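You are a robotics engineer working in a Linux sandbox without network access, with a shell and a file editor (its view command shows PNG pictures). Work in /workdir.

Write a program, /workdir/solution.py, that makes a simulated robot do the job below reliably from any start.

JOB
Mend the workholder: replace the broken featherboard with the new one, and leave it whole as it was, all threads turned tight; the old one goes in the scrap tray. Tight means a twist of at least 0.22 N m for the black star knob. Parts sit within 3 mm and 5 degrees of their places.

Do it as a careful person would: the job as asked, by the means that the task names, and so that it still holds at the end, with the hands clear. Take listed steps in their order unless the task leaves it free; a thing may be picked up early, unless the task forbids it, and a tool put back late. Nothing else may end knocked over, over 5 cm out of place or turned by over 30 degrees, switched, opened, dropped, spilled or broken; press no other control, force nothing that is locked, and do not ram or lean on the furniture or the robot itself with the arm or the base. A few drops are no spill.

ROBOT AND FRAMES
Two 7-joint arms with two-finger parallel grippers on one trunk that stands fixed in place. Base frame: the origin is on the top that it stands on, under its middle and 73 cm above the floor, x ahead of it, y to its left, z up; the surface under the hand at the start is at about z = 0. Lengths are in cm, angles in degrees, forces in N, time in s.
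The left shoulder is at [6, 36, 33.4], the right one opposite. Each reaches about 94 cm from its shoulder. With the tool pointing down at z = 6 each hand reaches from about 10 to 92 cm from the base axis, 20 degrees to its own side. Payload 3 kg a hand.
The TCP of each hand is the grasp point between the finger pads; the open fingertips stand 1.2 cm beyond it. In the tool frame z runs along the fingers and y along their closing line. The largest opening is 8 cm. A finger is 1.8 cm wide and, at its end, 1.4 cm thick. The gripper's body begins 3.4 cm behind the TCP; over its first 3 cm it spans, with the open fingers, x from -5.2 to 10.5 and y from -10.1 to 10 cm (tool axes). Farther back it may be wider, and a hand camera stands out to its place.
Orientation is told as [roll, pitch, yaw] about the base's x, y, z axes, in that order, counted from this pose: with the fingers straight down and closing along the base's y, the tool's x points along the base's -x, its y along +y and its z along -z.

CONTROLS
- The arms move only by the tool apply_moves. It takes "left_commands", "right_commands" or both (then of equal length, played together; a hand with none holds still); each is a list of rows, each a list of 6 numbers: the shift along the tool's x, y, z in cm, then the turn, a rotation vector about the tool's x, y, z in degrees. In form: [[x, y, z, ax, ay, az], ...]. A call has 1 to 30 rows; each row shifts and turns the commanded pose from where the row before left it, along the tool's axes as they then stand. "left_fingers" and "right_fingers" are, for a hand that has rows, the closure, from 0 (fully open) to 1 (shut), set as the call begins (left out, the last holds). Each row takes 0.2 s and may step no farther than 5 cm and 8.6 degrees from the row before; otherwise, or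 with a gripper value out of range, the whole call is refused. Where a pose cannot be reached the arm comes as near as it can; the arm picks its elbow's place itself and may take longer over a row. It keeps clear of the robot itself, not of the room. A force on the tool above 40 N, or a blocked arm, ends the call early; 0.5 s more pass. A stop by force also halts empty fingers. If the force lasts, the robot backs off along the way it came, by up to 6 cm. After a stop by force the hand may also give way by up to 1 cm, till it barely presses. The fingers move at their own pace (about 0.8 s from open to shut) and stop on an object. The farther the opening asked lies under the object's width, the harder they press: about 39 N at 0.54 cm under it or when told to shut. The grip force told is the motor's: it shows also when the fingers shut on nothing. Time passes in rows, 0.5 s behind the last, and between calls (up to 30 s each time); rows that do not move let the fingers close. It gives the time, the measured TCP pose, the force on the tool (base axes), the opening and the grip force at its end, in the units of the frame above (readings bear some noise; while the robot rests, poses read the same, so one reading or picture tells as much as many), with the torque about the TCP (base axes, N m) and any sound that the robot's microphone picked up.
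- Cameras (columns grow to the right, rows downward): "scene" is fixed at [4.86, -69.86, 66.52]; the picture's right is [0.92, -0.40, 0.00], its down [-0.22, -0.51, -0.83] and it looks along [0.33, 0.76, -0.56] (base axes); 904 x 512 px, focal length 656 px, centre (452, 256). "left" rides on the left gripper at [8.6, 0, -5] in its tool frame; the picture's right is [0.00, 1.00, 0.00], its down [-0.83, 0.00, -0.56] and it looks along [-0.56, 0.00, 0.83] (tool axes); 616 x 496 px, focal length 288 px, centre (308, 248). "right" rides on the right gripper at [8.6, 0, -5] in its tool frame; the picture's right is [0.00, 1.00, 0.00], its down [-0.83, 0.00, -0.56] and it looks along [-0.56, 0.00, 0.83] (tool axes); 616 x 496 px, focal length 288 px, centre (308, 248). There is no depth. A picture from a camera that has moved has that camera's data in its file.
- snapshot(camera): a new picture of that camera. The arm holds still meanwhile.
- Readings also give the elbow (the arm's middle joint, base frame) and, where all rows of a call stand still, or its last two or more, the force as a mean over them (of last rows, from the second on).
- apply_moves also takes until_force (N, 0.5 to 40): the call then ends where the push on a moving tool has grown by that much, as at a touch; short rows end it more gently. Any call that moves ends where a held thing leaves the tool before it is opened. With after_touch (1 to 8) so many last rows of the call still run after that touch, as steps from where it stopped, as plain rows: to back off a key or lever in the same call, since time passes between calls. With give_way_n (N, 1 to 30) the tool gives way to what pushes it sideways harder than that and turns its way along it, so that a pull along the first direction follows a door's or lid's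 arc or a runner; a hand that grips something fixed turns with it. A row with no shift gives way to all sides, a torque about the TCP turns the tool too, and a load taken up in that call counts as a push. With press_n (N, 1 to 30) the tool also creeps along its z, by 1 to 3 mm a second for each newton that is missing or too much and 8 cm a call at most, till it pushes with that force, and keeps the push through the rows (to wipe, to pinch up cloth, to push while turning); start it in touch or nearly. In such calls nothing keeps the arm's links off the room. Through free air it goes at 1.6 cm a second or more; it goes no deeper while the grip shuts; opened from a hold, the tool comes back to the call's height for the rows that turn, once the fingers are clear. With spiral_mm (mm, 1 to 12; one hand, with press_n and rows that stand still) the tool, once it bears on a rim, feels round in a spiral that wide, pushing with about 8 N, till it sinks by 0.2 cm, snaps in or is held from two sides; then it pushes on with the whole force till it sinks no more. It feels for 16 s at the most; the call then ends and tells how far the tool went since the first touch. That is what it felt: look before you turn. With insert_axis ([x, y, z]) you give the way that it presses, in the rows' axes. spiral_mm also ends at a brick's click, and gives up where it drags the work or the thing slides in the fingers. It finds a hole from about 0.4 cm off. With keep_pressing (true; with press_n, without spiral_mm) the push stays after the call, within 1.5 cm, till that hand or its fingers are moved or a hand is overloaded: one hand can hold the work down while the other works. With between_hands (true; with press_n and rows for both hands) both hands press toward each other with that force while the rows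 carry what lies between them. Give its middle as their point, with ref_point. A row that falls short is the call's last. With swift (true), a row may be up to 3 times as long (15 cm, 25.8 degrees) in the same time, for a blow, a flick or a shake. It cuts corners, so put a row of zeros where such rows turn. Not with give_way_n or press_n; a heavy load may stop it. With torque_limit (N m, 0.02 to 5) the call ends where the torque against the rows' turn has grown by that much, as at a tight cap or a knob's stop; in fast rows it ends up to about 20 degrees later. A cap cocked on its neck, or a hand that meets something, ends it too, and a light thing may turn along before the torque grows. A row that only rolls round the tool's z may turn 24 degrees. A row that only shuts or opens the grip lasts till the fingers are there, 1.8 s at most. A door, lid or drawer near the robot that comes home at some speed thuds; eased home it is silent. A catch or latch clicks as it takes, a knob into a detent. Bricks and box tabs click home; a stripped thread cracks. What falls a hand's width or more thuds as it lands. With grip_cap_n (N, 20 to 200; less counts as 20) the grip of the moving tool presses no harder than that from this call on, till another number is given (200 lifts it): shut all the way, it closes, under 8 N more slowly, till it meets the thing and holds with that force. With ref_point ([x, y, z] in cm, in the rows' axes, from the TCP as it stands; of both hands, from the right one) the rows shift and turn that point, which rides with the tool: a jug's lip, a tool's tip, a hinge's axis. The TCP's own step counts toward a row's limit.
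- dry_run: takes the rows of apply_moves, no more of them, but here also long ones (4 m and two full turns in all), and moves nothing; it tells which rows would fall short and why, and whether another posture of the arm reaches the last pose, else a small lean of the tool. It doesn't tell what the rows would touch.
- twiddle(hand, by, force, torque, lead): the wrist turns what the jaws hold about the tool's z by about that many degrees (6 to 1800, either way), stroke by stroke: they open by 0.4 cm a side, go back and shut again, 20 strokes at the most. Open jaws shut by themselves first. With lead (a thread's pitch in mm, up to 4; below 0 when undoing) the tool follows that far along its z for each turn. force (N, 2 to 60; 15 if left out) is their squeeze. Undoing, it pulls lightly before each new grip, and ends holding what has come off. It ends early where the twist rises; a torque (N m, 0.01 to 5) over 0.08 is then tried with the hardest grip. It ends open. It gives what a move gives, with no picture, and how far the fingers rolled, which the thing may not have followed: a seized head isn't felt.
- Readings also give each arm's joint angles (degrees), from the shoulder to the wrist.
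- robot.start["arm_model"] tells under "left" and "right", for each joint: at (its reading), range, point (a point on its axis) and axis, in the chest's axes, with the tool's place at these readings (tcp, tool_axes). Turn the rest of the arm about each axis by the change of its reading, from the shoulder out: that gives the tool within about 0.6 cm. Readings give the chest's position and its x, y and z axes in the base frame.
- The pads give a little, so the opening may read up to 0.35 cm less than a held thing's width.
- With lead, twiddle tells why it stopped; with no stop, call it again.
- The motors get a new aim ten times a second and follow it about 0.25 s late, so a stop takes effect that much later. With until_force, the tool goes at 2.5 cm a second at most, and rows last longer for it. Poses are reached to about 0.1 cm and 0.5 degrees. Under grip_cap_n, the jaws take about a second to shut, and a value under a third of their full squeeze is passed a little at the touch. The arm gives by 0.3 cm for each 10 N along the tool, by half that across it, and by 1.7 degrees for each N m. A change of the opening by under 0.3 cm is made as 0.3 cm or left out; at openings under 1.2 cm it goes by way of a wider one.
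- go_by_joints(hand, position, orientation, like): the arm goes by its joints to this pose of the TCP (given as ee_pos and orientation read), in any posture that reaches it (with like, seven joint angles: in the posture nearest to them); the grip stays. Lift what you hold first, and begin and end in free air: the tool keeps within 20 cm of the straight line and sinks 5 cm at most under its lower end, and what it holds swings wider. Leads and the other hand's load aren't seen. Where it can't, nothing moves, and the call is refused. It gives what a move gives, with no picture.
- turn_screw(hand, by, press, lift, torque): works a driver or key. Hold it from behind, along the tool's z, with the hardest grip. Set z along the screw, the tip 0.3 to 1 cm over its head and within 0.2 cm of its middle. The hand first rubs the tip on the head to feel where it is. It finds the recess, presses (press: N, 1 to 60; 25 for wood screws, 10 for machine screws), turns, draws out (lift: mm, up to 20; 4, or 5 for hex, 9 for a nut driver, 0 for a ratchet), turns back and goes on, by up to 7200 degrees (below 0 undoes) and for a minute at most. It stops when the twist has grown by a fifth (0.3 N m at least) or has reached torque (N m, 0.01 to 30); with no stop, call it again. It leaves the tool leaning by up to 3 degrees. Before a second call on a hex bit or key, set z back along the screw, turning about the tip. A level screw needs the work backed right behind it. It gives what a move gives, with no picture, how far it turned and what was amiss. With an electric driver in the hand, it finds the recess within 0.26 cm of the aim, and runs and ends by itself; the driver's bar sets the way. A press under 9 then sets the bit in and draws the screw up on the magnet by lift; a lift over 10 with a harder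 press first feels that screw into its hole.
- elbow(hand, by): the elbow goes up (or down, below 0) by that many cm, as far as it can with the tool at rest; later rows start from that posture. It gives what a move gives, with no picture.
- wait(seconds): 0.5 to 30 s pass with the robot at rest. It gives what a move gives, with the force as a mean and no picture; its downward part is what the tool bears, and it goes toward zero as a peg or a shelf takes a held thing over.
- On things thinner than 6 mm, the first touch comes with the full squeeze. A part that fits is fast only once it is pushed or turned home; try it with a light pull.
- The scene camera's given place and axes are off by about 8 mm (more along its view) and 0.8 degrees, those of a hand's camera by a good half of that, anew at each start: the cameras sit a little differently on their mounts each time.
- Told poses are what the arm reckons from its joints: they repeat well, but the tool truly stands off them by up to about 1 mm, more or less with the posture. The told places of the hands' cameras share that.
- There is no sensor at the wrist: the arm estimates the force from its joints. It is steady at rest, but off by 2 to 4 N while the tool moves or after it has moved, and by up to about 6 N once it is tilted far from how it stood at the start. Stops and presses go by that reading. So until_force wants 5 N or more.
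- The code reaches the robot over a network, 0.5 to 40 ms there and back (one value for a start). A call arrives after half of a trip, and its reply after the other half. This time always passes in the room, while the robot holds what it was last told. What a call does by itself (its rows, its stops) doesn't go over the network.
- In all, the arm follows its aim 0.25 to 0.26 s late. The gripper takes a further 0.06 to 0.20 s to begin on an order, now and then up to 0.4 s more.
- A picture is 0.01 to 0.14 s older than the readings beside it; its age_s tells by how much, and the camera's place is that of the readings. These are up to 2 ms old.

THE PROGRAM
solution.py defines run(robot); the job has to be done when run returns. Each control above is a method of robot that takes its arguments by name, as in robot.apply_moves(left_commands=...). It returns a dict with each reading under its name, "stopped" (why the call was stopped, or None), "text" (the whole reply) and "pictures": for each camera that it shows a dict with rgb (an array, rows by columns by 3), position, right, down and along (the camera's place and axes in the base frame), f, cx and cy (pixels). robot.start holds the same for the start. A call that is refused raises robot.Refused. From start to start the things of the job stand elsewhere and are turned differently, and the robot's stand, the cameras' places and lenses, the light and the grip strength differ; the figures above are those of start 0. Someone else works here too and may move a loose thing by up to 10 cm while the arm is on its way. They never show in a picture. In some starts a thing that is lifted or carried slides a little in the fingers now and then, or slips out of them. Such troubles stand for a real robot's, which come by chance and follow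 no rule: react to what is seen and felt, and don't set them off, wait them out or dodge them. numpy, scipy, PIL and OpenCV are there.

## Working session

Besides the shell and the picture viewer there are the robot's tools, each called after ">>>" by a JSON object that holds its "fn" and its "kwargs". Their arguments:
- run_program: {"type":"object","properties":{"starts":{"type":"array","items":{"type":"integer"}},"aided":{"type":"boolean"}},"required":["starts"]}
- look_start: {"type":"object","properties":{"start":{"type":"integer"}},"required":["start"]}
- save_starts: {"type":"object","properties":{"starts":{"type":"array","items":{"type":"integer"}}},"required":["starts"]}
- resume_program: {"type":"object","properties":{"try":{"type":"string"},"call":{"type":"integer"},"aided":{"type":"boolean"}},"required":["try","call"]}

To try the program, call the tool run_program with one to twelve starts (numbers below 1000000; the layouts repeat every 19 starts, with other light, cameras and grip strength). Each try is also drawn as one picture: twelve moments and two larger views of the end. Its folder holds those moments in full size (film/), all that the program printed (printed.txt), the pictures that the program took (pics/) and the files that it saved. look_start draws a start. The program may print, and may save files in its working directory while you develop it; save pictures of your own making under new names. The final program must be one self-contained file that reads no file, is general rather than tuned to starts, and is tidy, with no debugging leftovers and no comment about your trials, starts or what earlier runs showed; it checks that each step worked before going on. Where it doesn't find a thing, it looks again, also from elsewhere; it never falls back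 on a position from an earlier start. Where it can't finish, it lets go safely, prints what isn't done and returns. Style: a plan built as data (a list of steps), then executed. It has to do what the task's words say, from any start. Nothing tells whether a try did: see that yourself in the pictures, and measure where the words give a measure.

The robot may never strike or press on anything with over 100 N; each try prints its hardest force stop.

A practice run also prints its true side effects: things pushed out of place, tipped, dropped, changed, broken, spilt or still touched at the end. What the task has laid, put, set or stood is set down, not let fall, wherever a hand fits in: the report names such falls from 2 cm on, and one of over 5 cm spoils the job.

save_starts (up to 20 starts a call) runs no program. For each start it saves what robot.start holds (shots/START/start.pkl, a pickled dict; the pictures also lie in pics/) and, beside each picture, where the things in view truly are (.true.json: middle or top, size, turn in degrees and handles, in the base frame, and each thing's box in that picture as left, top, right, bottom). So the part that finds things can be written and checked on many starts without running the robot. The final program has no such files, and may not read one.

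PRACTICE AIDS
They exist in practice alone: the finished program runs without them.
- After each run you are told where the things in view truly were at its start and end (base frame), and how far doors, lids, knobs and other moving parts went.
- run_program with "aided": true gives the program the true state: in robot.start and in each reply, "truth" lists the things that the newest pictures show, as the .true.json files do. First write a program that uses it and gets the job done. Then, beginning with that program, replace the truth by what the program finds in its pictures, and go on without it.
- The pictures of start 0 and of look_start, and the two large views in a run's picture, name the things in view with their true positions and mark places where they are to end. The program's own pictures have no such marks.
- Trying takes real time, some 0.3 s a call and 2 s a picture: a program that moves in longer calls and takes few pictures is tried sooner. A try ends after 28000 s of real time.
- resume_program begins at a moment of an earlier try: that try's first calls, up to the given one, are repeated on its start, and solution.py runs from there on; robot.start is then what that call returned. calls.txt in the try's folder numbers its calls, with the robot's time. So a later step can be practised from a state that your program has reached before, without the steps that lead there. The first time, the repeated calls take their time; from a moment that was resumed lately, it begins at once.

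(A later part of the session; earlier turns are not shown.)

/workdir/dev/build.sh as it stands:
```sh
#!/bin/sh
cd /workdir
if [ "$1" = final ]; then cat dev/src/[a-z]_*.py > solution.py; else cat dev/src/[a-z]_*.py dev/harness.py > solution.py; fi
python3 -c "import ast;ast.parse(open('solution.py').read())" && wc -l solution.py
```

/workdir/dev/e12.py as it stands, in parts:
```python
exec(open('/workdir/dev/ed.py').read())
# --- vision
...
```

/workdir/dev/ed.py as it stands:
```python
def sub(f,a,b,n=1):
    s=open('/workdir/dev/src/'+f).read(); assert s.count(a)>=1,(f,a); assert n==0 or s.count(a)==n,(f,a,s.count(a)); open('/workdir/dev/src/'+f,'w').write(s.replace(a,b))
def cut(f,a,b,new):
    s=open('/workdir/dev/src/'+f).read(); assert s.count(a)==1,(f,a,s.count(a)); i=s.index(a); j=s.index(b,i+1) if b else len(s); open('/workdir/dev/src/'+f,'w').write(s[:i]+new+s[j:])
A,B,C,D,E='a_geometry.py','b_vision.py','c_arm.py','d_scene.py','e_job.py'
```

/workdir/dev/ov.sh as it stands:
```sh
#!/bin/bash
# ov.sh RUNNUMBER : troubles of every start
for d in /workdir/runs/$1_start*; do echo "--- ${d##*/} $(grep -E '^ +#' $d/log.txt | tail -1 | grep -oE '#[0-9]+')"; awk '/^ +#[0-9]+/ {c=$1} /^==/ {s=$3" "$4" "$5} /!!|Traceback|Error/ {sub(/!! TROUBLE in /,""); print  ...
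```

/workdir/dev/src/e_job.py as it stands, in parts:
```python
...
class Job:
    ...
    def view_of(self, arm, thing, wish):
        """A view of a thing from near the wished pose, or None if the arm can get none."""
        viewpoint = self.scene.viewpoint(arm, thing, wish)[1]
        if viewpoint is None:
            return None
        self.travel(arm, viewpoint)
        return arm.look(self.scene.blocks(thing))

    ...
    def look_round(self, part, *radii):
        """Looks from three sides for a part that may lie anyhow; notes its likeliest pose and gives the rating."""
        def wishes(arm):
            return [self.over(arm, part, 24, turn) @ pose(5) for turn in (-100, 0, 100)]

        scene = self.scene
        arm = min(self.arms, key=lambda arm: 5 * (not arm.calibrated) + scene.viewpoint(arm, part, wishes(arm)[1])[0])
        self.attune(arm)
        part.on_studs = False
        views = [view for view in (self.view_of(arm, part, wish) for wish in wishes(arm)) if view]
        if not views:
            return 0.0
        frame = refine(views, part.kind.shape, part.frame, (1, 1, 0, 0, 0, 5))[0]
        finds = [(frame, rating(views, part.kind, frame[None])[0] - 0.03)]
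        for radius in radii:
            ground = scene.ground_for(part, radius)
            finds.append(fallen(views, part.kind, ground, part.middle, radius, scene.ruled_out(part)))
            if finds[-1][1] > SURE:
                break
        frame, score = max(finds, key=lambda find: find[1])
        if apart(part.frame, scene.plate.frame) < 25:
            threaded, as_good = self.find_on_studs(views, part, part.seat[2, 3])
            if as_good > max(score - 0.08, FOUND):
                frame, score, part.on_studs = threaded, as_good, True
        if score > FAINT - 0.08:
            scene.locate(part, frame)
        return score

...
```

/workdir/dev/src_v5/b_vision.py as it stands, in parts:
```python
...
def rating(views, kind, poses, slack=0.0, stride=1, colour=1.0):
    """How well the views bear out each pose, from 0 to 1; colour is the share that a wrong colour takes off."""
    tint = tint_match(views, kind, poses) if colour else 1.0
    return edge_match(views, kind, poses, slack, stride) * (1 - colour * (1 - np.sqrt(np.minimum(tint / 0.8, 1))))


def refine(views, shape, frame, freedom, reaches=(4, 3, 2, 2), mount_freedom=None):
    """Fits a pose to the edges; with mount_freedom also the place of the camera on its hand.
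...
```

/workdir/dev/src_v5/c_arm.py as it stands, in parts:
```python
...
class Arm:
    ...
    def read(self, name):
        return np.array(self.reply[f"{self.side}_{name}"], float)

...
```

```bash
cd /workdir && python3 - <<'EOF'
exec(open('/workdir/dev/ed.py').read())
sub(E,'''        part.on_studs = False
        views = [view for view in (self.view_of(arm, part, wish) for wish in wishes(arm)) if view]
        if not views:
            return 0.0
        frame = refine(views, part.kind.shape, part.frame, (1, 1, 0, 0, 0, 5))[0]
        finds = [(frame, rating(views, part.kind, frame[None])[0] - 0.03)]
''','''        views = [view for view in (self.view_of(arm, part, wish) for wish in wishes(arm)) if view]
        if not views:
            return 0.0
        frame = refine(views, part.kind.shape, part.frame, (1, 1, 0, 0, 0, 5))[0]
        finds = [] if part.on_studs else [(frame, rating(views, part.kind, frame[None])[0] - 0.03)]
        part.on_studs = False
''')
EOF
dev/build.sh; export OMP_NUM_THREADS=1 OPENBLAS_NUM_THREADS=1; (timeout 570 python3 dev/plansim.py 0 1 2 3 4 5 6 7 8 9 > /tmp/a.txt 2>&1 & timeout 570 python3 dev/plansim.py 10 11 12 13 14 15 16 17 18 > /tmp/b.txt 2>&1; wait); cat /tmp/a.txt /tmp/b.txt | cut -c1-230
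```

```text
2038 solution.py
0 rk:L0+1 fk:L0+2 rw:L0+1 fw:L0+2 of:L0+2 s:L0+2 bf:L0+2 nf:L2+1> nf:L0+0 s:L0+0 of:L0+0 fw:L0+0 rw:L0+0 fk:L0+0 rk:L0+0 cpu 11
1 rk:L0+3 fk:L0+3 rw:L0+2 fw:L0+3 of:L0+2 s:L0+2 bf:R3+2 nf:L0+0 s:L0+0 of:L0+0 fw:L0+0 rw:L0+0 fk:L0+0 rk:L0+0 cpu 31
2 rk:R0+2 fk:R0+3 rw:R0+1 fw:R0+3 of:R1+2 s:R0+3 bf:L4+4 nf:L2+1 s:R1+0 of:R1+0 fw:R0+0 rw:R0+0 fk:R1+0 rk:R0+0 cpu 38
3 rk:L0+1 fk:L0+1 rw:L0+1 fw:L0+1 of:L0+1 s:L0+2 bf:L0+2 nf:R3+0 s:L0+0 of:L0+0 fw:L0+0 rw:L0+0 fk:L0+0 rk:L0+0 cpu 10
4 rk:L0+3 fk:L0+5 rw:L0+3 fw:R2+2 of:L0+3 s:R0+2 bf:R0+2 nf:R2+0 s:R0+0 of:L0+0 fw:R0+0 rw:R1+0 fk:L2+0 rk:L0+0 cpu 45
5 rk:L0+2 fk:L0+2 rw:L0+2 fw:L0+2 of:L0+2 s:L0+2 bf:L0+3 nf:L0+0 s:L0+0 of:L0+0 fw:L0+0 rw:L0+0 fk:L0+0 rk:L0+0 cpu 12
6 rk:L0+2 fk:L0+2 rw:L0+2 fw:L0+2 of:L0+1 s:L0+2 bf:L0+2 nf:L0+0 s:L0+0 of:L0+0 fw:L0+0 rw:L0+0 fk:L0+0 rk:L0+0 cpu 13
7 rk:L2+2 fk:L3+2 rw:L2+2 fw:L3+3 of:L2+2 s:L2+2 bf:L3+2 nf:L3+2 s:L0+2 of:L0+2 fw:L0+3 rw:L0+2 fk:L0+3 rk:L0+2 cpu 26
8 rk:L0+2 fk:L0+2 rw:L0+2 fw:L0+2 of:L0+1 s:L0+2 bf:L0+4 nf:L0+0 s:L0+0 of:L0+0 fw:L0+0 rw:L0+0 fk:L0+0 rk:L0+0 cpu 17
9 rk:R2+1 fk:R0+1 rw:R0+2 fw:R0+2 of:R0+1 s:L0+2 bf:L0+2 nf:L0+0 s:L0+0 of:R0+0 fw:R0+0 rw:R1+0 fk:R0+0 rk:R0+0 cpu 47
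10 rk:L0+1 fk:L0+2 rw:L0+2 fw:L0+2 of:L0+1 s:L0+2 bf:L0+2 nf:R3+0 s:L0+0 of:L0+0 fw:L0+0 rw:L0+0 fk:L0+0 rk:L0+0 cpu 15
11 rk:L0+1 fk:L0+1 rw:L0+1 fw:L0+2 of:L0+1 s:L0+2 bf:L0+2 nf:R2+0> nf:L0+0 s:L0+0 of:L0+0 fw:L0+0 rw:L0+0 fk:L0+0 rk:L0+0 cpu 17
12 rk:L0+1 fk:L0+1 rw:L0+2 fw:L0+2 of:L0+2 s:L0+2 bf:L0+2 nf:L1+0> nf:L0+0 s:L0+0 of:L0+0 fw:L0+0 rw:L0+0 fk:L0+0 rk:L0+0 cpu 15
13 rk:L0+1 fk:L0+2 rw:L0+2 fw:L0+2 of:L0+2 s:L0+2 bf:L0+2 nf:R7+0> nf:L0+0 s:L0+0 of:L0+0 fw:L0+0 rw:L0+0 fk:L0+0 rk:L0+0 cpu 16
14 rk:L0+1 fk:L0+2 rw:L0+2 fw:L0+2 of:L0+2 s:L0+2 bf:L0+4 nf:L0+0 s:L0+0 of:L0+0 fw:L0+0 rw:L0+0 fk:L0+0 rk:L0+0 cpu 16
15 rk:L0+2 fk:L0+2 rw:L0+2 fw:L0+2 of:L0+2 s:L0+2 bf:L0+5 nf:L1+0 s:L0+0 of:L0+0 fw:L0+0 rw:L0+0 fk:L0+0 rk:L0+0 cpu 9
16 rk:L0+2 fk:L0+2 rw:L0+2 fw:L0+2 of:L0+1 s:L0+2 bf:L0+4 nf:L5+0> nf:L0+0 s:L0+0 of:L0+0 fw:L0+0 rw:L0+0 fk:L0+0 rk:L0+0 cpu 16
17 rk:L0+1 fk:L0+1 rw:L0+2 fw:L0+2 of:L0+1 s:L0+2 bf:L0+3 nf:L3+0> nf:L0+0 s:L0+0 of:L0+0 fw:L0+0 rw:L0+0 fk:L0+0 rk:L0+0 cpu 13
18 rk:L0+2 fk:L0+2 rw:L0+2 fw:L0+2 of:L0+2 s:L0+2 bf:L0+3 nf:L0+0 s:L0+0 of:L0+0 fw:L0+0 rw:L0+0 fk:L0+0 rk:L0+0 cpu 11
```

>>> {"fn": "run_program", "kwargs": {"starts": [20,21,23,26,28,30,31,32,33,35,36,37], "aided": true}}

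```text
start 20: the program ran to its end; ended at 1091 s after 341 calls; force stops 0; side effects: none; picture: runs/023_start20/film.png
truly, at the start (base frame, cm): new featherboard middle [31.0, -30.3, 0.7], turned -103.0 degrees; walnut spacer middle [35.5, 0.5, 4.2], turned -90.0 degrees; orange featherboard middle [35.5, -2.9, 5.9], turned -90.0 degrees; thick brass washer middle [35.5, 4.5, 7.0], turned -90.0 degrees; thick brass washer middle [35.5, -3.5, 7.0], turned -90.0 degrees; black star knob middle [35.5, 4.5, 8.7], turned -90.0 degrees; black star knob middle [35.5, -3.5, 8.7], turned -90.0 degrees; broken featherboard middle [35.5, -2.9, 2.5], turned -90.0 degrees; feather scrap top [25.2, 18.2, 0.4], turned -75.0 degrees; featherboard leaflet middle [55.6, -3.5, 13.3], turned -82.0 degrees; scrap tray middle [25.2, 18.2, 1.5], turned -75.0 degrees
truly, at the end (base frame, cm): new featherboard middle [31.1, -30.3, 0.7], turned -104.0 degrees; walnut spacer middle [39.5, 37.4, 1.0], turned 60.0 degrees; orange featherboard middle [19.5, -7.9, 0.7], turned -90.0 degrees; thick brass washer middle [25.6, 5.4, 0.4], turned -90.0 degrees; thick brass washer middle [11.6, -10.4, 0.4], turned 89.0 degrees; black star knob middle [27.6, -22.4, 1.4], turned 29.0 degrees; black star knob middle [43.5, 25.6, 1.4], turned 31.0 degrees; broken featherboard middle [25.3, 18.2, 1.1], turned -165.0 degrees; feather scrap top [25.2, 18.2, 0.4], turned -75.0 degrees
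Stopped: there is no way to take the new featherboard. Not done: fit new featherboard; fit spacer; fit orange featherboard; fit front washer; fit rear washer; screw_on front knob; screw_on rear knob; withdraw

start 21: the program ran to its end; ended at 1187 s after 514 calls; force stops 0; side effects: none; picture: runs/023_start21/film.png
truly, at the start (base frame, cm): new featherboard middle [29.2, -1.4, 0.7], turned 121.0 degrees; walnut spacer middle [35.5, 25.5, 4.2], turned -90.0 degrees; orange featherboard middle [35.5, 22.1, 5.9], turned -90.0 degrees; thick brass washer middle [35.5, 29.5, 7.0], turned -90.0 degrees; thick brass washer middle [35.5, 21.5, 7.0], turned -90.0 degrees; black star knob middle [35.5, 29.5, 8.7], turned -90.0 degrees; black star knob middle [35.5, 21.5, 8.7], turned -90.0 degrees; broken featherboard middle [35.5, 22.1, 2.5], turned -90.0 degrees; feather scrap top [36.4, 50.4, 0.4], turned -90.0 degrees; featherboard leaflet middle [57.9, 18.5, 13.3], turned -102.0 degrees; scrap tray middle [36.4, 50.4, 1.5], turned -90.0 degrees
truly, at the end (base frame, cm): new featherboard middle [35.4, 22.0, 2.5], turned -90.0 degrees; walnut spacer middle [35.5, 25.5, 4.2], turned -90.0 degrees; orange featherboard middle [35.6, 22.1, 5.9], turned -90.0 degrees; thick brass washer middle [35.6, 29.5, 7.0], turned -91.0 degrees; thick brass washer middle [35.6, 21.5, 7.0], turned -84.0 degrees; black star knob middle [35.5, 29.5, 8.7], turned 124.0 degrees; black star knob middle [35.5, 21.5, 8.7], turned 120.0 degrees; broken featherboard middle [36.4, 50.4, 1.1], turned -1.0 degrees; feather scrap top [36.4, 50.4, 0.4], turned -90.0 degrees
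The workholder is mended.

start 23: the program ran to its end; ended at 1074 s after 427 calls; force stops 3, the hardest at 40 N; side effects: none; picture: runs/023_start23/film.png
truly, at the start (base frame, cm): new featherboard middle [11.6, 14.8, 0.7], turned 51.0 degrees; walnut spacer middle [25.5, 3.5, 4.2], turned -135.0 degrees; orange featherboard middle [23.0, 1.1, 5.9], turned -135.0 degrees; thick brass washer middle [28.3, 6.4, 7.0], turned -135.0 degrees; thick brass washer middle [22.6, 0.7, 7.0], turned -135.0 degrees; black star knob middle [28.3, 6.4, 8.7], turned -135.0 degrees; black star knob middle [22.6, 0.7, 8.7], turned -135.0 degrees; broken featherboard middle [23.0, 1.1, 2.5], turned -135.0 degrees; feather scrap top [42.5, 27.6, 0.4], turned -165.0 degrees; featherboard leaflet middle [44.9, -12.9, 13.3], turned -135.0 degrees; scrap tray middle [42.5, 27.6, 1.5], turned -165.0 degrees
truly, at the end (base frame, cm): new featherboard middle [23.0, 1.1, 2.5], turned -135.0 degrees; walnut spacer middle [25.4, 3.5, 4.2], turned -135.0 degrees; orange featherboard middle [33.1, -10.5, 0.7], turned -134.0 degrees; thick brass washer middle [20.5, -18.5, 0.4], turned -143.0 degrees; thick brass washer middle [38.8, 11.4, 0.4], turned -135.0 degrees; black star knob middle [33.2, 17.1, 1.4], turned -75.0 degrees; black star knob middle [55.9, 28.3, 1.4], turned -74.0 degrees; broken featherboard middle [42.7, 27.7, 1.1], turned -75.0 degrees; feather scrap top [42.5, 27.6, 0.4], turned -165.0 degrees
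Stopped: something is in the way of the orange featherboard. Not done: fit orange featherboard; fit front washer; fit rear washer; screw_on front knob; screw_on rear knob; withdraw

start 26: the program ran to its end; ended at 1044 s after 474 calls; force stops 0; side effects: none; picture: runs/023_start26/film.png
truly, at the start (base frame, cm): new featherboard middle [20.7, 11.5, 0.7], turned 50.0 degrees; orange featherboard middle [35.5, 37.1, 5.9], turned -90.0 degrees; thick brass washer middle [35.5, 44.5, 7.0], turned -90.0 degrees; thick brass washer middle [35.5, 36.5, 7.0], turned -90.0 degrees; black star knob middle [35.5, 44.5, 8.7], turned -90.0 degrees; black star knob middle [35.5, 36.5, 8.7], turned -90.0 degrees; broken featherboard middle [35.5, 37.1, 2.5], turned -90.0 degrees; featherboard leaflet middle [59.2, 44.4, 13.3], turned -91.0 degrees; scrap tray middle [21.7, 65.9, 1.5], turned -56.0 degrees
truly, at the end (base frame, cm): new featherboard middle [35.5, 37.0, 2.5], turned -90.0 degrees; orange featherboard middle [35.6, 37.1, 5.9], turned -90.0 degrees; thick brass washer middle [35.6, 44.5, 7.0], turned -165.0 degrees; thick brass washer middle [35.6, 36.5, 7.0], turned -84.0 degrees; black star knob middle [35.5, 44.5, 8.7], turned 175.0 degrees; black star knob middle [35.5, 36.5, 8.7], turned 114.0 degrees; broken featherboard middle [21.6, 65.9, 1.1], turned -144.0 degrees; feather scrap top [21.7, 65.9, 0.4], turned -56.0 degrees
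The workholder is mended.

start 28: the program ran to its end; ended at 1016 s after 456 calls; force stops 0; side effects: none; picture: runs/023_start28/film.png
truly, at the start (base frame, cm): new featherboard middle [19.6, -15.2, 0.7], turned 140.0 degrees; walnut spacer middle [32.5, 10.6, 4.2], turned -135.0 degrees; orange featherboard middle [30.1, 8.2, 5.9], turned -135.0 degrees; thick brass washer middle [35.4, 13.4, 7.0], turned -135.0 degrees; thick brass washer middle [29.7, 7.8, 7.0], turned -135.0 degrees; black star knob middle [35.4, 13.4, 8.7], turned -135.0 degrees; black star knob middle [29.7, 7.8, 8.7], turned -135.0 degrees; broken featherboard middle [30.1, 8.2, 2.5], turned -135.0 degrees; feather scrap top [52.6, 34.3, 0.4], turned -138.0 degrees; featherboard leaflet middle [51.9, -6.4, 13.3], turned -133.0 degrees; scrap tray middle [52.6, 34.3, 1.5], turned -138.0 degrees
truly, at the end (base frame, cm): new featherboard middle [30.1, 8.1, 2.5], turned -135.0 degrees; walnut spacer middle [32.5, 10.7, 4.2], turned -135.0 degrees; orange featherboard middle [30.2, 8.2, 5.9], turned -135.0 degrees; thick brass washer middle [35.4, 13.4, 7.0], turned -143.0 degrees; thick brass washer middle [29.7, 7.8, 7.0], turned -128.0 degrees; black star knob middle [35.4, 13.4, 8.7], turned 13.0 degrees; black star knob middle [29.7, 7.8, 8.7], turned -112.0 degrees; broken featherboard middle [52.8, 34.4, 1.1], turned -48.0 degrees; feather scrap top [52.6, 34.3, 0.4], turned -138.0 degrees
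The workholder is mended.

start 30: the program ran to its end; ended at 990 s after 466 calls; force stops 0; side effects: none; picture: runs/023_start30/film.png
truly, at the start (base frame, cm): new featherboard middle [27.7, 33.6, 0.7], turned 159.0 degrees; walnut spacer middle [53.7, 31.8, 4.2], turned -135.0 degrees; orange featherboard middle [51.3, 29.4, 5.9], turned -135.0 degrees; thick brass washer middle [56.6, 34.6, 7.0], turned -135.0 degrees; thick brass washer middle [50.9, 29.0, 7.0], turned -135.0 degrees; black star knob middle [56.6, 34.6, 8.7], turned -135.0 degrees; black star knob middle [50.9, 29.0, 8.7], turned -135.0 degrees; broken featherboard middle [51.3, 29.4, 2.5], turned -135.0 degrees; feather scrap top [71.9, 56.3, 0.4], turned -124.0 degrees; featherboard leaflet middle [62.4, 13.4, 13.3], turned -138.0 degrees
truly, at the end (base frame, cm): new featherboard middle [51.3, 29.4, 2.5], turned -135.0 degrees; walnut spacer middle [53.7, 31.7, 4.2], turned -135.0 degrees; orange featherboard middle [51.4, 29.4, 5.9], turned -135.0 degrees; thick brass washer middle [56.6, 34.6, 7.0], turned -125.0 degrees; thick brass washer middle [51.0, 28.9, 7.0], turned -143.0 degrees; black star knob middle [56.6, 34.6, 8.7], turned 8.0 degrees; black star knob middle [50.9, 29.0, 8.7], turned 13.0 degrees; broken featherboard middle [72.1, 56.4, 1.1], turned -34.0 degrees; feather scrap top [71.9, 56.3, 0.4], turned -124.0 degrees
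The workholder is mended.

start 31: the program ran to its end; ended at 948 s after 454 calls; force stops 0; side effects: none; picture: runs/023_start31/film.png
truly, at the start (base frame, cm): new featherboard middle [26.6, -11.0, 0.7], turned 81.0 degrees; walnut spacer middle [40.5, -4.5, 4.2], turned -90.0 degrees; orange featherboard middle [40.5, -7.9, 5.9], turned -90.0 degrees; thick brass washer middle [40.5, -0.5, 7.0], turned -90.0 degrees; thick brass washer middle [40.5, -8.5, 7.0], turned -90.0 degrees; black star knob middle [40.5, -0.5, 8.7], turned -90.0 degrees; black star knob middle [40.5, -8.5, 8.7], turned -90.0 degrees; broken featherboard middle [40.5, -7.9, 2.5], turned -90.0 degrees; feather scrap top [37.1, 18.2, 0.4], turned -88.0 degrees; featherboard leaflet middle [65.7, -19.2, 13.3], turned -87.0 degrees; scrap tray middle [37.1, 18.2, 1.5], turned -88.0 degrees
truly, at the end (base frame, cm): new featherboard middle [40.4, -7.9, 2.5], turned -90.0 degrees; walnut spacer middle [40.5, -4.6, 4.2], turned -90.0 degrees; orange featherboard middle [40.5, -8.0, 5.9], turned -90.0 degrees; thick brass washer middle [40.4, -0.5, 7.0], turned -84.0 degrees; thick brass washer middle [40.4, -8.5, 7.0], turned -90.0 degrees; black star knob middle [40.5, -0.5, 8.7], turned 114.0 degrees; black star knob middle [40.5, -8.5, 8.7], turned 60.0 degrees; broken featherboard middle [36.8, 18.1, 1.1], turned -179.0 degrees; feather scrap top [37.1, 18.2, 0.4], turned -88.0 degrees
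The workholder is mended.

start 32: the program ran to its end; ended at 1000 s after 461 calls; force stops 2, the hardest at 40 N; side effects: none; picture: runs/023_start32/film.png
truly, at the start (base frame, cm): new featherboard middle [20.2, 20.1, 0.7], turned 46.0 degrees; walnut spacer middle [40.5, 45.5, 4.2], turned -90.0 degrees; orange featherboard middle [40.5, 42.1, 5.9], turned -90.0 degrees; thick brass washer middle [40.5, 49.5, 7.0], turned -90.0 degrees; thick brass washer middle [40.5, 41.5, 7.0], turned -90.0 degrees; black star knob middle [40.5, 49.5, 8.7], turned -90.0 degrees; black star knob middle [40.5, 41.5, 8.7], turned -90.0 degrees; broken featherboard middle [40.5, 42.1, 2.5], turned -90.0 degrees; feather scrap top [28.7, 73.4, 0.4], turned -78.0 degrees; featherboard leaflet middle [60.0, 40.4, 13.3], turned -95.0 degrees
truly, at the end (base frame, cm): new featherboard middle [40.6, 42.1, 2.5], turned -89.0 degrees; walnut spacer middle [40.4, 45.6, 4.2], turned -90.0 degrees; orange featherboard middle [40.5, 42.0, 5.9], turned -90.0 degrees; thick brass washer middle [40.4, 49.6, 7.0], turned -97.0 degrees; thick brass washer middle [40.5, 41.5, 7.0], turned 158.0 degrees; black star knob middle [40.5, 49.5, 8.7], turned -124.0 degrees; black star knob middle [40.5, 41.5, 8.7], turned -3.0 degrees; broken featherboard middle [28.7, 73.2, 1.1], turned 11.0 degrees; feather scrap top [28.7, 73.4, 0.4], turned -78.0 degrees
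The workholder is mended.

start 33: the program ran to its end; ended at 879 s after 426 calls; force stops 0; side effects: none; picture: runs/023_start33/film.png
truly, at the start (base frame, cm): new featherboard middle [24.4, -13.5, 0.7], turned -65.0 degrees; walnut spacer middle [40.5, 5.5, 4.2], turned -90.0 degrees; orange featherboard middle [40.5, 2.1, 5.9], turned -90.0 degrees; thick brass washer middle [40.5, 9.5, 7.0], turned -90.0 degrees; thick brass washer middle [40.5, 1.5, 7.0], turned -90.0 degrees; black star knob middle [40.5, 9.5, 8.7], turned -90.0 degrees; black star knob middle [40.5, 1.5, 8.7], turned -90.0 degrees; broken featherboard middle [40.5, 2.1, 2.5], turned -90.0 degrees; feather scrap top [40.0, 35.0, 0.4], turned -91.0 degrees; featherboard leaflet middle [66.6, 7.5, 13.3], turned -88.0 degrees; scrap tray middle [40.0, 35.0, 1.5], turned -91.0 degrees
truly, at the end (base frame, cm): new featherboard middle [40.6, 2.0, 2.5], turned -90.0 degrees; walnut spacer middle [40.6, 5.5, 4.2], turned -90.0 degrees; orange featherboard middle [40.6, 2.0, 5.9], turned -90.0 degrees; thick brass washer middle [40.5, 9.4, 7.0], turned -89.0 degrees; thick brass washer middle [40.6, 1.5, 7.0], turned -97.0 degrees; black star knob middle [40.5, 9.5, 8.7], turned 117.0 degrees; black star knob middle [40.5, 1.5, 8.7], turned 118.0 degrees; broken featherboard middle [39.9, 34.9, 1.1], turned 179.0 degrees; feather scrap top [40.0, 35.0, 0.4], turned -91.0 degrees
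The workholder is mended.

start 35: the program ran to its end; ended at 1225 s after 543 calls; force stops 0; side effects: none; picture: runs/023_start35/film.png
truly, at the start (base frame, cm): new featherboard middle [28.1, -30.0, 0.7], turned 82.0 degrees; walnut spacer middle [40.5, -4.5, 4.2], turned -90.0 degrees; orange featherboard middle [40.5, -7.9, 5.9], turned -90.0 degrees; thick brass washer middle [40.5, -0.5, 7.0], turned -90.0 degrees; thick brass washer middle [40.5, -8.5, 7.0], turned -90.0 degrees; black star knob middle [40.5, -0.5, 8.7], turned -90.0 degrees; black star knob middle [40.5, -8.5, 8.7], turned -90.0 degrees; broken featherboard middle [40.5, -7.9, 2.5], turned -90.0 degrees; feather scrap top [27.0, 20.4, 0.4], turned -77.0 degrees; featherboard leaflet middle [60.7, -9.7, 13.3], turned -84.0 degrees
truly, at the end (base frame, cm): new featherboard middle [40.6, -8.0, 2.5], turned -90.0 degrees; walnut spacer middle [40.6, -4.5, 4.2], turned -90.0 degrees; orange featherboard middle [40.5, -7.9, 5.9], turned -90.0 degrees; thick brass washer middle [40.4, -0.5, 7.0], turned -82.0 degrees; thick brass washer middle [40.6, -8.5, 7.0], turned -68.0 degrees; black star knob middle [40.5, -0.5, 8.7], turned 116.0 degrees; black star knob middle [40.5, -8.5, 8.7], turned 57.0 degrees; broken featherboard middle [27.2, 20.3, 1.1], turned -167.0 degrees; feather scrap top [27.0, 20.4, 0.4], turned -77.0 degrees
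The workholder is mended.

start 36: the program ran to its end; ended at 917 s after 444 calls; force stops 0; side effects: none; picture: runs/023_start36/film.png
truly, at the start (base frame, cm): new featherboard middle [27.3, -31.2, 0.7], turned -34.0 degrees; walnut spacer middle [40.5, 5.5, 4.2], turned -90.0 degrees; orange featherboard middle [40.5, 2.1, 5.9], turned -90.0 degrees; thick brass washer middle [40.5, 9.5, 7.0], turned -90.0 degrees; thick brass washer middle [40.5, 1.5, 7.0], turned -90.0 degrees; black star knob middle [40.5, 9.5, 8.7], turned -90.0 degrees; black star knob middle [40.5, 1.5, 8.7], turned -90.0 degrees; broken featherboard middle [40.5, 2.1, 2.5], turned -90.0 degrees; feather scrap top [39.5, 32.1, 0.4], turned -90.0 degrees; featherboard leaflet middle [59.7, 3.3, 13.3], turned -92.0 degrees; scrap tray middle [39.5, 32.1, 1.5], turned -90.0 degrees
truly, at the end (base frame, cm): new featherboard middle [40.5, 2.1, 2.5], turned -90.0 degrees; walnut spacer middle [40.4, 5.6, 4.2], turned -90.0 degrees; orange featherboard middle [40.5, 2.1, 5.9], turned -90.0 degrees; thick brass washer middle [40.5, 9.5, 7.0], turned -99.0 degrees; thick brass washer middle [40.5, 1.5, 7.0], turned -82.0 degrees; black star knob middle [40.5, 9.5, 8.7], turned 115.0 degrees; black star knob middle [40.5, 1.5, 8.7], turned 118.0 degrees; broken featherboard middle [39.5, 32.2, 1.1], turned -180.0 degrees; feather scrap top [39.5, 32.1, 0.4], turned -90.0 degrees
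The workholder is mended.

start 37: the program ran to its end; ended at 939 s after 444 calls; force stops 0; side effects: none; picture: runs/023_start37/film.png
truly, at the start (base frame, cm): new featherboard middle [26.8, -18.4, 0.7], turned -71.0 degrees; walnut spacer middle [40.5, -4.5, 4.2], turned -90.0 degrees; orange featherboard middle [40.5, -7.9, 5.9], turned -90.0 degrees; thick brass washer middle [40.5, -0.5, 7.0], turned -90.0 degrees; thick brass washer middle [40.5, -8.5, 7.0], turned -90.0 degrees; black star knob middle [40.5, -0.5, 8.7], turned -90.0 degrees; black star knob middle [40.5, -8.5, 8.7], turned -90.0 degrees; broken featherboard middle [40.5, -7.9, 2.5], turned -90.0 degrees; featherboard leaflet middle [63.7, -8.2, 13.3], turned -91.0 degrees; scrap tray middle [33.6, 19.4, 1.5], turned -114.0 degrees
truly, at the end (base frame, cm): new featherboard middle [40.5, -8.0, 2.5], turned -90.0 degrees; walnut spacer middle [40.6, -4.6, 4.2], turned -90.0 degrees; orange featherboard middle [40.5, -7.9, 5.9], turned -90.0 degrees; thick brass washer middle [40.5, -0.6, 7.0], turned -100.0 degrees; thick brass washer middle [40.5, -8.6, 7.0], turned -98.0 degrees; black star knob middle [40.5, -0.5, 8.7], turned -122.0 degrees; black star knob middle [40.5, -8.5, 8.7], turned -61.0 degrees; broken featherboard middle [33.6, 19.2, 1.1], turned 156.0 degrees; feather scrap top [33.6, 19.4, 0.4], turned -114.0 degrees
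The workholder is mended.
```

```bash
cd /workdir; N=14 dev/ov.sh 023
```

```text
--- 023_start20 #341
  #201 [put_aside spacer call] set_down left table  : the spacer did not come to rest where it should
  #207 [put_aside spacer call] set_down left table  : the spacer did not come to rest where it should
  #254 [fit new fb] take new fb studs : there is no way to take the new fb
  #268 [fit new fb] take new fb studs : there is no way to take the new fb
  #280 [fit new fb] take new fb studs : there is no way to take the new fb
  #292 [fit new fb] take new fb studs : there is no way to take the new fb
  #304 [fit new fb] take new fb studs : there is no way to take the new fb
  #316 [fit new fb] take new fb studs : there is no way to take the new fb
  #328 [fit new fb] take new fb studs : there is no way to take the new fb
  #340 [fit new fb] take new fb studs : there is no way to take the new fb
--- 023_start21 #513
  #129 [put_aside front knob] set_down right table  : the front knob cannot go to the table as it is held
  #129 [put_aside front knob] set_down right table  : the front knob cannot go to the table as it is held
  #145 [put_aside rear washer] !! REFUSED go_by_joints it found no way there; nothing moved
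  #146 [put_aside rear washer] sight right rear washer  : the right hand did not arrive
  #278 [fit spacer call] take spacer studs : the fingers did not get the spacer, or not it alone
  #294 [fit spacer call] take spacer studs : the spacer left the fingers
--- 023_start23 #425
  #144 [put_aside rear washer] set_down left table  : the left hand was stopped
  #145 [put_aside rear washer] recover rear washer : the rear washer left the fingers
  #178 [put_aside orange fb] set_down left table  : the left hand was stopped
  #182 [put_aside orange fb] set_down left table  : the left hand was stopped
  #250 [fit new fb] slide_on right : the new fb left the fingers
  #257 [fit new fb] !! REFUSED go_by_joints it found no way there; nothing moved
  #263 [fit new fb] !! REFUSED go_by_joints it found no way there; nothing moved
  #319 [fit orange fb] take orange fb studs : something is in the way of the orange fb
  #334 [fit orange fb] take orange fb studs : something is in the way of the orange fb
  #349 [fit orange fb] take orange fb studs : something is in the way of the orange fb
  #364 [fit orange fb] take orange fb studs : something is in the way of the orange fb
  #379 [fit orange fb] take orange fb studs : something is in the way of the orange fb
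  #394 [fit orange fb] take orange fb studs : something is in the way of the orange fb
  #409 [fit orange fb] take orange fb studs : something is in the way of the orange fb
--- 023_start26 #474
  #295 [fit front washer] take front washer studs : the front washer left the fingers
  #418 [screw_on rear knob] start_thread left rear knob : the thread did not take the rear knob
--- 023_start28 #456
--- 023_start30 #464
  #235 [fit new fb] !! REFUSED go_by_joints it found no way there; nothing moved
  #239 [fit new fb] !! REFUSED go_by_joints it found no way there; nothing moved
--- 023_start31 #454
--- 023_start32 #461
--- 023_start33 #426
--- 023_start35 #543
  #160 [put_aside front washer] take front washer table : the front washer left the fingers
  #314 [fit orange fb] take orange fb studs : something is in the way of the orange fb
  #347 [fit front washer] take front washer studs : the front washer left the fingers
--- 023_start36 #444
--- 023_start37 #444
  #193 [put_aside spacer call] take spacer table : the spacer left the fingers
```

```bash
cd /workdir && cat dev/lg.sh; W=190 Q=1 dev/lg.sh 023_start20 188 256 | grep -v search | head -90
```

```text
#!/bin/bash
# lg.sh RUN FROM TO : compact log between call numbers
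awk -v a=$2 -v b=$3 '{ if (match($0,/^ +#[0-9]+/)) { n=substr($0,RSTART,RLENGTH); gsub(/[ #]/,"",n); c=n+0 } if (c>=a && c<=b) print }' /workdir/runs/$1/log.txt | sed -E "s/^ +//; s/apply_m //; s/'commands': //; s/[{}',]//g; s/\.0([] ])/\1/g; s/ q \[[^]]*\]/${Q:+&}/; s/STOP stopped in row ([0-9]+) \([a-z]+ hand\):/STOP r\1/; s/the force on the tool changed by as much.*/touch/; s/until_force/uf/; s/ cpu [0-9.]+//; s/ Mz -?0\.[0-2][0-9]?//; s/featherboard/fb/g" | cut -c1-${W:-170}
#188 l 1 fingers: 0.17 t381.1 [19.5 -4.49 1.45] [0 0.1 -90] F [-0.5 1.2 0.1] w 6.66 q [64 24 4 148 -13 9 -9] 
#189 l 5 t382.7 [19.44 -4.47 13.5] [0 0.5 -89.9] F [-1 0.2 -2.8] w 6.66 q [58 2 14 151 -1 28 -17] 
== attempt put_aside spacer call 189
> route spacer table ((left 0 ([-0 0 1.6] 0 0.0)) None)
#190 go_by_j l position: [35.56 0.45 13.5] like: [50 6 0 145 -0 29 -40] t384.4 [35.6 0.47 13.48] [-0.1 -0.1 -90.2] F [-2.6 0.6 1.2] w 6.66 q [45 6 5 145 -1 29 -39] 
#191 snap s017
T orange fb 19.5 -7.9 0.7 -90 0
> sight left spacer  (True ([35.56 0.45 3.2] -90.1 0.0))
#192 l 1 fingers: 0.34 t388 [35.55 0.45 13.48] [0 -0.1 -90.2] F [-2.5 0.6 1.2] w 5.26 q [45 6 5 145 -1 29 -39] 
#193 l 5 t389.6 [35.63 0.44 7.18] [0 -0.1 -90.2] F [-0.6 1.5 0] w 5.26 q [49 17 1 144 -0 19 -40] 
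#194 l 6 uf: 9 t391.3 [35.6 0.44 4.77] [0 -0.1 -90.2] F [-0.3 1.9 1.7] w 5.26 q [49 21 1 143 -1 16 -40] 
#195 l 1 fingers: 1 t392.7 [35.55 0.48 4.78] [0 -0.1 -90.2] F [-0.4 0.8 1.1] w 3.95 q [49 21 1 143 -1 16 -40] 
#196 l 18 uf: 25 t396.9 [35.56 0.47 13.47] [0 -0.1 -90.2] F [0.3 1 -2.2] Mz -0.32 w 3.94 q [48 6 2 145 -0 29 -40] 
#197 go_by_j l position: [35.51 -26.52 13.5] like: [65 38 0 93 0 49 -26] t399.2 [35.49 -26.53 13.46] [0 -0.1 -90.2] F [0.8 2.2 -0.3] w 3.94 q [63 38 2 93 -2 49 -24] 
#198 snap s018
T walnut spacer 35.5 -26.5 12.9 -90 0
T broken fb 35.6 -2.9 2.5 -90 0
> look_in_hand left ([-0.08 0.07 1.62] [-0.1 -0.1 0.1] 0.1)
#199 l 1 t402.8 [35.5 -26.51 13.49] [0 -0.1 -90.2] F [0.9 2.2 -0.4] w 3.94 q [63 38 2 93 -2 49 -24] 
#200 l 6 t404.6 [35.4 -26.41 5.09] [0 -0.2 -90.2] F [0 1.6 1] w 3.94 q [63 47 2 92 -3 41 -24] 
#201 l 6 uf: 9 t406.6 [35.45 -26.44 3.01] [0.1 -0.1 -90.3] F [-0.4 1.3 1.2] w 3.94 q [63 49 2 91 -3 40 -24] STOP r6 touch
!! TROUBLE in set_down left table  : the spacer did not come to rest where it should
#202 l 27 uf: 25 t412.5 [35.34 -26.48 13.52] [0.1 0 -90.3] F [-1.9 0.1 -2.9] w 3.94 q [62 38 4 94 -3 49 -24] 
#203 go_by_j l position: [29.61 -34.52 13.5] like: [72 48 -0 76 -0 56 -139] t416.1 [29.58 -34.53 13.52] [0.2 0.1 149.7] F [0.1 3 -1.2] w 3.94 q [69 48 4 76 -3 56 -137] 
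#204 snap s019
T walnut spacer 29.7 -34.5 12.9 150 0
> look_in_hand left ([-0.08 0.07 1.62] [-0.3 -0.1 0.1] 0.3)
#205 l 1 t419.6 [29.58 -34.52 13.51] [0.2 0.1 149.8] F [-0.1 2.6 -1.6] w 3.94 q [69 48 4 76 -3 56 -137] 
#206 l 6 t421.4 [29.65 -34.55 5.17] [0.2 0.2 149.8] F [-0.4 1.6 0.7] w 3.94 q [70 56 3 74 -3 50 -137] 
#207 l 6 uf: 9 t423.4 [29.68 -34.61 3.03] [0.2 0.1 149.8] F [0.7 1.9 0.1] w 3.94 q [69 59 3 73 -3 48 -137] STOP r6 touch
!! TROUBLE in set_down left table  : the spacer did not come to rest where it should
#208 l 27 uf: 25 t429.3 [29.67 -34.42 13.54] [0.2 0.1 149.8] F [1 1.3 -2.3] w 3.94 q [68 48 5 76 -4 56 -137] 
?? crossing options 17 cost 5.89 legs 2
#209 l 3 t432.7 [29.69 -34.44 22.02] [0.2 0.1 149.8] F [0.1 0.9 -1.2] w 3.94 q [69 42 4 74 -3 65 -138] 
#210 go_by_j l position: [52.31 3.58 41.93] like: [33 -8 3 119 -2 54 -40] t435.7 [52.3 3.57 41.96] [11.4 -10 -76.9] F [-1 -0.7 -1.3] w 3.94 q [37 -8 -1 119 -3 54 -39] 
#211 go_by_j l position: [39.64 37.33 22] like: [-2 -27 -0 165 -0 43 57] t438.7 [39.65 37.39 22.02] [0.2 0.1 59.6] F [0.8 0 0.8] w 3.94 q [-3 -28 1 164 0 43 57] 
#212 l 3 t439.8 [39.66 37.29 13.47] [0.2 0.1 59.5] F [-0.4 0.4 1.2] w 3.94 q [-3 -11 1 167 0 24 57] 
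#213 l 30 uf: 7 t446.4 [39.62 37.31 4.51] [0.2 0.1 59.5] F [-0.6 0.9 -0.4] w 3.94 q [-3 11 0 165 -1 4 58] 
#214 l 15 uf: 7 t449.2 [39.6 37.35 1.57] [0.2 0 59.6] F [-1.7 0.2 1.2] Mz 0 w 3.94 q [-2 18 -0 164 -1 -1 58] STOP r12 touch
#215 l 1 fingers: 0.34 t450.2 [39.59 37.35 1.56] [0.2 0 59.6] F [-1.4 0.5 0.2] Mz 0 w 5.25 q [-2 18 -0 164 -1 -1 58] 
#216 l 5 t451.8 [39.53 37.37 13.55] [0.2 0 59.5] F [0.1 1 -1.5] w 5.25 q [-2 -12 0 168 -0 24 57] 
#217 go_by_j l position: [43.54 40.5 24] like: [-7 -22 0 157 -0 45 -149] t458.8 [43.52 40.49 23.98] [0 0 -142.5] F [0.5 0.7 -1.2] w 5.25 q [-5 -22 -2 156 -1 45 -148] 
#218 snap s020
T walnut spacer 39.5 37.4 1 60 0
#219 go_by_j l position: [35.89 40.84 24] like: [-9 -38 0 169 -0 50 -52] t464 [35.86 40.86 23.99] [0 0 -42.3] F [1.9 1.5 -0.8] w 5.25 q [-9 -38 -0 169 -0 50 -51] 
#220 snap s021
#221 go_by_j l position: [36.88 33.25 24] like: [5 -36 -0 168 0 49 63] t469.6 [36.89 33.2 24] [-0.1 0 57.5] F [-0.2 2.7 0] w 5.25 q [4 -37 1 168 1 49 62] 
#222 snap s022
> look_round spacer   (0.89 False ([39.68 37.37 0] 59.6 0.0))
> hunt spacer ([39.68 37.37 0] 59.6 0.0)
== attempt scrap broken fb call 222
> route broken fb tray ((right 3.2 ([0 -0 1.75] 180 0.0)) None)
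#223 go_by_j l position: [40.7 25.53 56] like: [17 -17 -0 101 0 118 -0] t481.1 [40.72 25.56 56.05] [0.1 22 -16.7] F [1 2.9 -1] w 5.25 q [18 -17 -1 101 -0 118 0] 
#224 go_by_j r position: [37.17 -0.96 19] like: [48 -0 0 143 -0 38 45] t483.8 [37.16 -0.9 18.98] [0 -0.1 3] F [2.3 -0.3 1.2] w 8 q [39 -0 10 143 0 38 45] 
#225 snap s023
#226 go_by_j r position: [37.93 -9.94 19] like: [39 -9 0 153 -0 36 36] t487.9 [37.92 -10.01 19.01] [0.2 -0.1 3.1] F [0.3 2.4 -0.8] w 8 q [34 -9 5 153 2 36 35] 
#227 snap s024
#228 go_by_j r position: [35.45 -1.06 19] like: [50 -2 -0 145 0 37 -43] t492.9 [35.37 -1.06 19] [-0.1 -0.2 93.2] F [0.3 -1.1 -0.7] w 8 q [43 -2 7 145 0 37 -44] 
#229 snap s025
#230 go_by_j r position: [33.18 -1.17 19] like: [52 -4 -0 148 0 37 -131] t498.1 [33.19 -1.16 18.99] [0 0 -176.7] F [1.6 1.1 -0.4] w 8 q [46 -4 6 148 1 37 -132] 
#231 snap s026
#232 go_by_j r position: [33.93 -10.15 19] like: [43 -14 0 159 0 36 -140] t501.9 [33.91 -10.17 19.01] [-0.2 0.1 -176.8] F [0.5 1.9 0.2] w 8 q [42 -14 1 159 0 36 -141] 
#233 snap s027
> calibrate right workholder (([35.44 0.47 -0] -90 0.0) [-0.02 0.11 -0.36 0.15 0.14 0.35])
#234 go_by_j r position: [35.44 -4.53 13.5] like: [47 2 -0 151 0 27 -43] t508.2 [35.44 -4.55 13.52] [0 0.1 89.9] F [0.8 -0.8 0.7] w 8 q [40 2 6 151 -1 27 -42] 
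#235 snap s028
> sight right broken fb  (True ([35.44 0.47 1.8] -90 0.0))
#236 r 1 fingers: 0.16 t511.8 [35.45 -4.56 13.51] [0 0.1 90] F [0.7 -0.8 0.6] w 6.7 q [40 2 6 151 -1 27 -43] 
#237 go_by_j r position: [35.44 0.47 13.5] like: [51 7 -0 144 0 29 -39] t512.8 [35.46 0.48 13.47] [0.1 0.3 90] F [1.2 -1.9 1] w 6.7 q [49 7 2 143 -1 30 -38] 
#238 r 6 t514.5 [35.48 0.51 5.21] [-0.2 -0.1 90] F [1.5 -0.9 1.5] w 6.7 q [49 20 2 142 -2 17 -37] 
#239 r 4 uf: 9 t515.8 [35.46 0.48 3.97] [-0.2 -0.1 90] F [0.7 -0.4 0.5] w 6.7 q [49 23 2 142 -2 15 -37] 
#240 r 1 fingers: 1 t517.4 [35.46 0.47 3.97] [-0.2 -0.2 90] F [-0.1 -0.9 2.4] w 5.31 q [49 23 2 142 -2 15 -37] 
#241 r 20 uf: 25 t522 [35.41 0.44 13.6] [-0.2 -0.2 90] F [1.2 0 -2.6] Mz -0.34 w 5.31 q [47 7 4 144 -1 29 -38] 
#242 go_by_j r position: [20.44 0.43 18] like: [68 -11 0 157 -0 34 54] t526.8 [20.44 0.41 18.02] [-0.1 -0.1 15] F [1.1 0.5 -1.8] w 5.31 q [70 -11 -1 157 -1 34 54] 
#243 snap s029
T broken fb 17.2 -0.5 16.5 -165 0
> sight right scrap tray  (True ([25.25 18.17 -0] 14.4 0.0))
#244 go_by_j r position: [28.53 19 13.5] like: [68 24 -0 118 -0 39 54] t532.5 [28.49 18.97 13.47] [-0.2 -0.1 14.6] F [0.3 -1.4 0.5] w 5.31 q [68 24 0 118 -0 39 54] 
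#245 snap s030
T broken fb 25.2 18.1 12 -165 0
> look_in_hand right ([0.07 -0.09 2.13] [-0 0.5 -179.8] 0.3)
#246 r 1 t535.8 [28.6 19.15 13.49] [-0.1 -0.2 14] F [-0.4 -1.1 -0.2] Mz 0 w 5.31 q [68 24 0 117 -0 39 54] 
#247 r 5 t537.3 [28.6 19.14 6.08] [-0.1 -0.2 14.1] F [0.3 0.1 -0.8] w 5.31 q [67 33 0 116 -1 31 54] 
#248 r 6 uf: 9 t539.1 [28.6 19.11 3.39] [-0.4 0.1 14.4] F [1.3 -0.1 0.7] w 5.31 q [67 36 0 115 -1 29 54] 
#249 r 9 uf: 6 t541 [28.6 19.14 2.6] [-0.3 -0.1 14.5] F [-0.6 -0.4 0.8] w 5.31 q [67 37 0 115 -1 28 54] STOP r7 touch
#250 r 1 fingers: 0.25 t542.4 [28.6 19.14 2.59] [-0.4 -0.1 14.5] F [-0.8 -0.9 0.6] w 6.02 q [67 37 0 115 -1 28 54] 
#251 r 5 t543.9 [28.56 19.11 13.47] [-0.3 -0.1 14.5] F [0.2 0 -1] w 6.02 q [67 24 1 117 -1 39 54] 
#252 go_by_j r position: [20.25 13.17 18] like: [74 7 -0 135 0 38 -42] t547.1 [20.26 13.19 18.02] [-0.2 0.1 115.3] F [1.3 0.2 -1.5] w 6.02 q [72 7 1 135 -0 38 -41] 
#253 snap s031
T broken fb 25.3 18.2 1.1 -165 0
```

View /workdir/runs/023_start20/film.png

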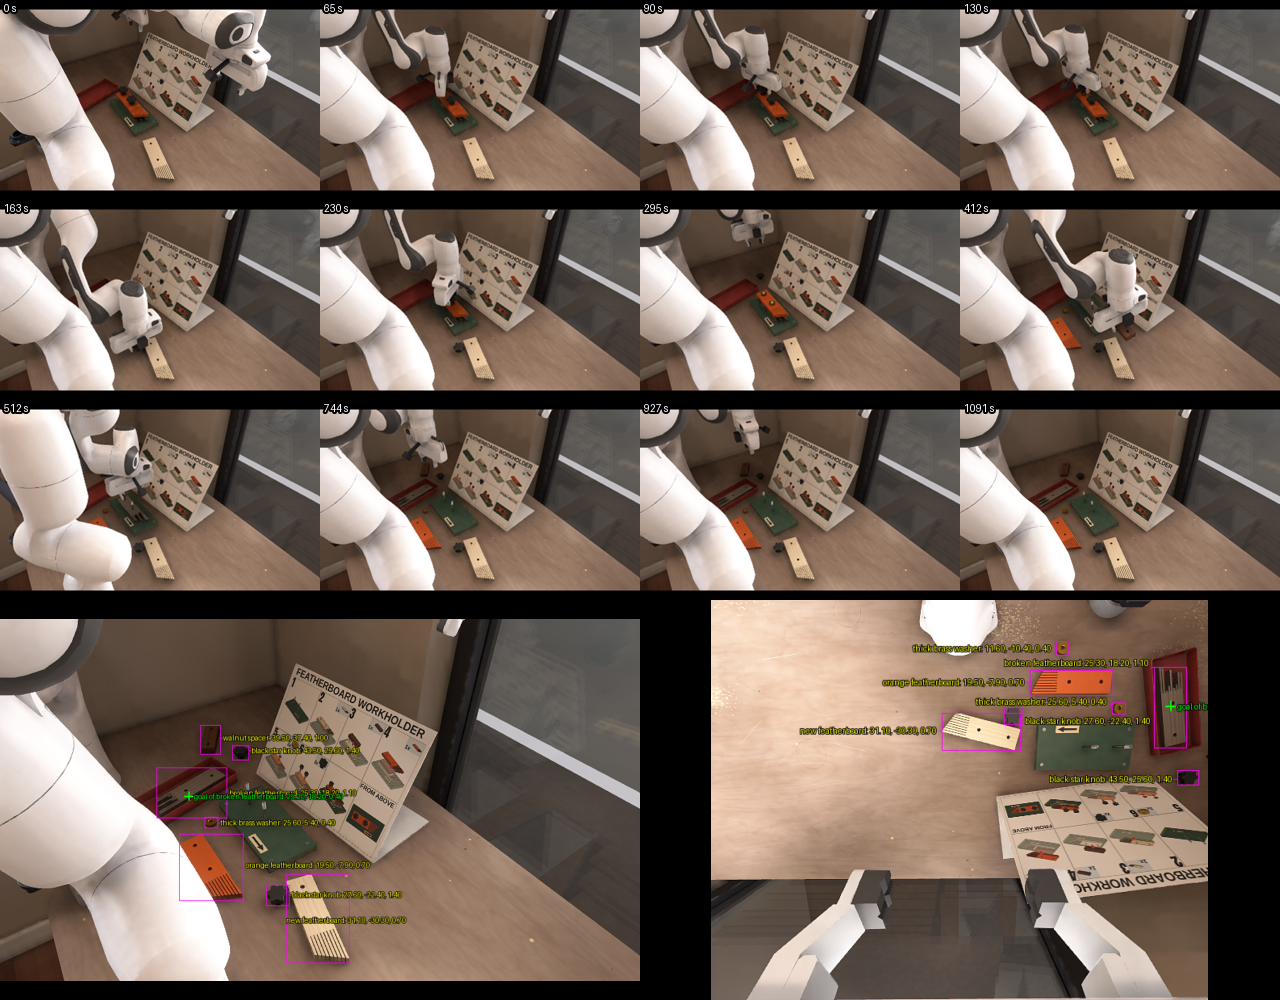

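```bash
cd /workdir && W=330 dev/lg.sh 023_start20 0 6 | grep -v "^T \(thick\|black\|walnut\|broken\|orange\)" | head -40;  W=200 dev/lg.sh 023_start20 254 270 | grep -v "^#" | head -30
```

```text
== attempt survey call 0
#1 go_by_j r position: [42.25 -36.02 56] like: [-0 -17 0 101 0 118 0] t2.4 [42.2 -36.06 56.01] [0.1 21.7 0.2] F [-1.1 1.6 1.8] w 8 
#2 go_by_j l position: [40.7 25.53 56] like: [17 -17 -0 101 0 118 -0] t4.7 [40.69 25.6 56.01] [0 21.8 -17] F [-0.7 1.6 -0.7] w 8 
#3 snap s000
T new fb 31 -30.3 0.7 -103 0
#4 snap s001
search ([34.51 -0.14 0] -90.7 0.0) 0.69
search ([35.4 0.08 -0] -89.7 0.0) 0.81
search ([54.74 -3.67 -0] -82.3 0.0) 0.86
search ([55.5 -3.87 -0] -81.8 0.0) 0.8
search ([24.3 18.04 0] 14.2 0.0) 0.91
search ([25.44 17.43 -0] 14.7 0.0) 0.81
search ([46.81 2.9 0] 97.6 0.0) 0.9
search ([31.85 -27.3 0] -103 0.0) 0.98
> survey  [(workholder ([35.4 0.08 -0] -89.7 0.0)) (leaflet ([55.5 -3.87 -0] -81.8 0.0)) (scrap tray ([25.44 17.43 -0] 14.7 0.0)) (new fb ([46.81 2.9 0] 97.6 0.0))]
== attempt measure_workholder call 4
#5 go_by_j l position: [38.41 3.22 19] like: [45 -1 -0 144 0 37 37] t24.8 [38.44 3.22 19.01] [0.1 -0.2 -8.3] F [-0.4 1.4 0.8] w 8 
#6 snap s002
T fb leaflet 55.6 -3.5 13.3 -82 0
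T scrap tray 25.2 18.2 1.5 -75 0
search ([34.36 0.8 0.59] -90.6 0.8) 0.83
search ([28.6 19.06 0.4] -165.4 0.0) 0.94
search ([28.6 19.06 0.4] -165.4 0.0) 0.94
> sight right broken fb  (True ([28.6 19.06 0.4] -165.4 0.0))
== attempt fit new fb call 254
> route new fb studs (None None)
> haul new fb (?? None)
!! TROUBLE in take new fb studs : there is no way to take the new fb
?? crossing options 12 cost 2.33 legs 2
search ([44.15 7.14 3.73] -80.5 91.6) 0.41
search ([45.04 9.37 3.21] -83.6 99.8) 0.42
search ([23.85 17.81 0.45] 14.8 0.5) 0.75
search ([23.98 17.85 0.45] 15.1 1.0) 0.75
search ([35.25 0.61 8.48] -90.3 0.2) 0.18
> look_round new fb   (0.75 False ([23.98 17.85 0.45] 15.1 1.0))
search ([30.48 20.75 4.84] -166.5 119.5) 0.49
search ([25.21 17.34 4.16] 14.6 78.9) 0.54
search ([35.47 0.45 5.97] 89.8 1.5) 0.22
> look_round new fb  (np.float64(0.69) False ([23.92 17.83 0.45] 14.6 1.0))
> hunt new fb ([23.92 17.83 0.45] 14.6 1.0)
> route new fb studs (None None)
> haul new fb (?? None)
!! TROUBLE in take new fb studs : there is no way to take the new fb
```

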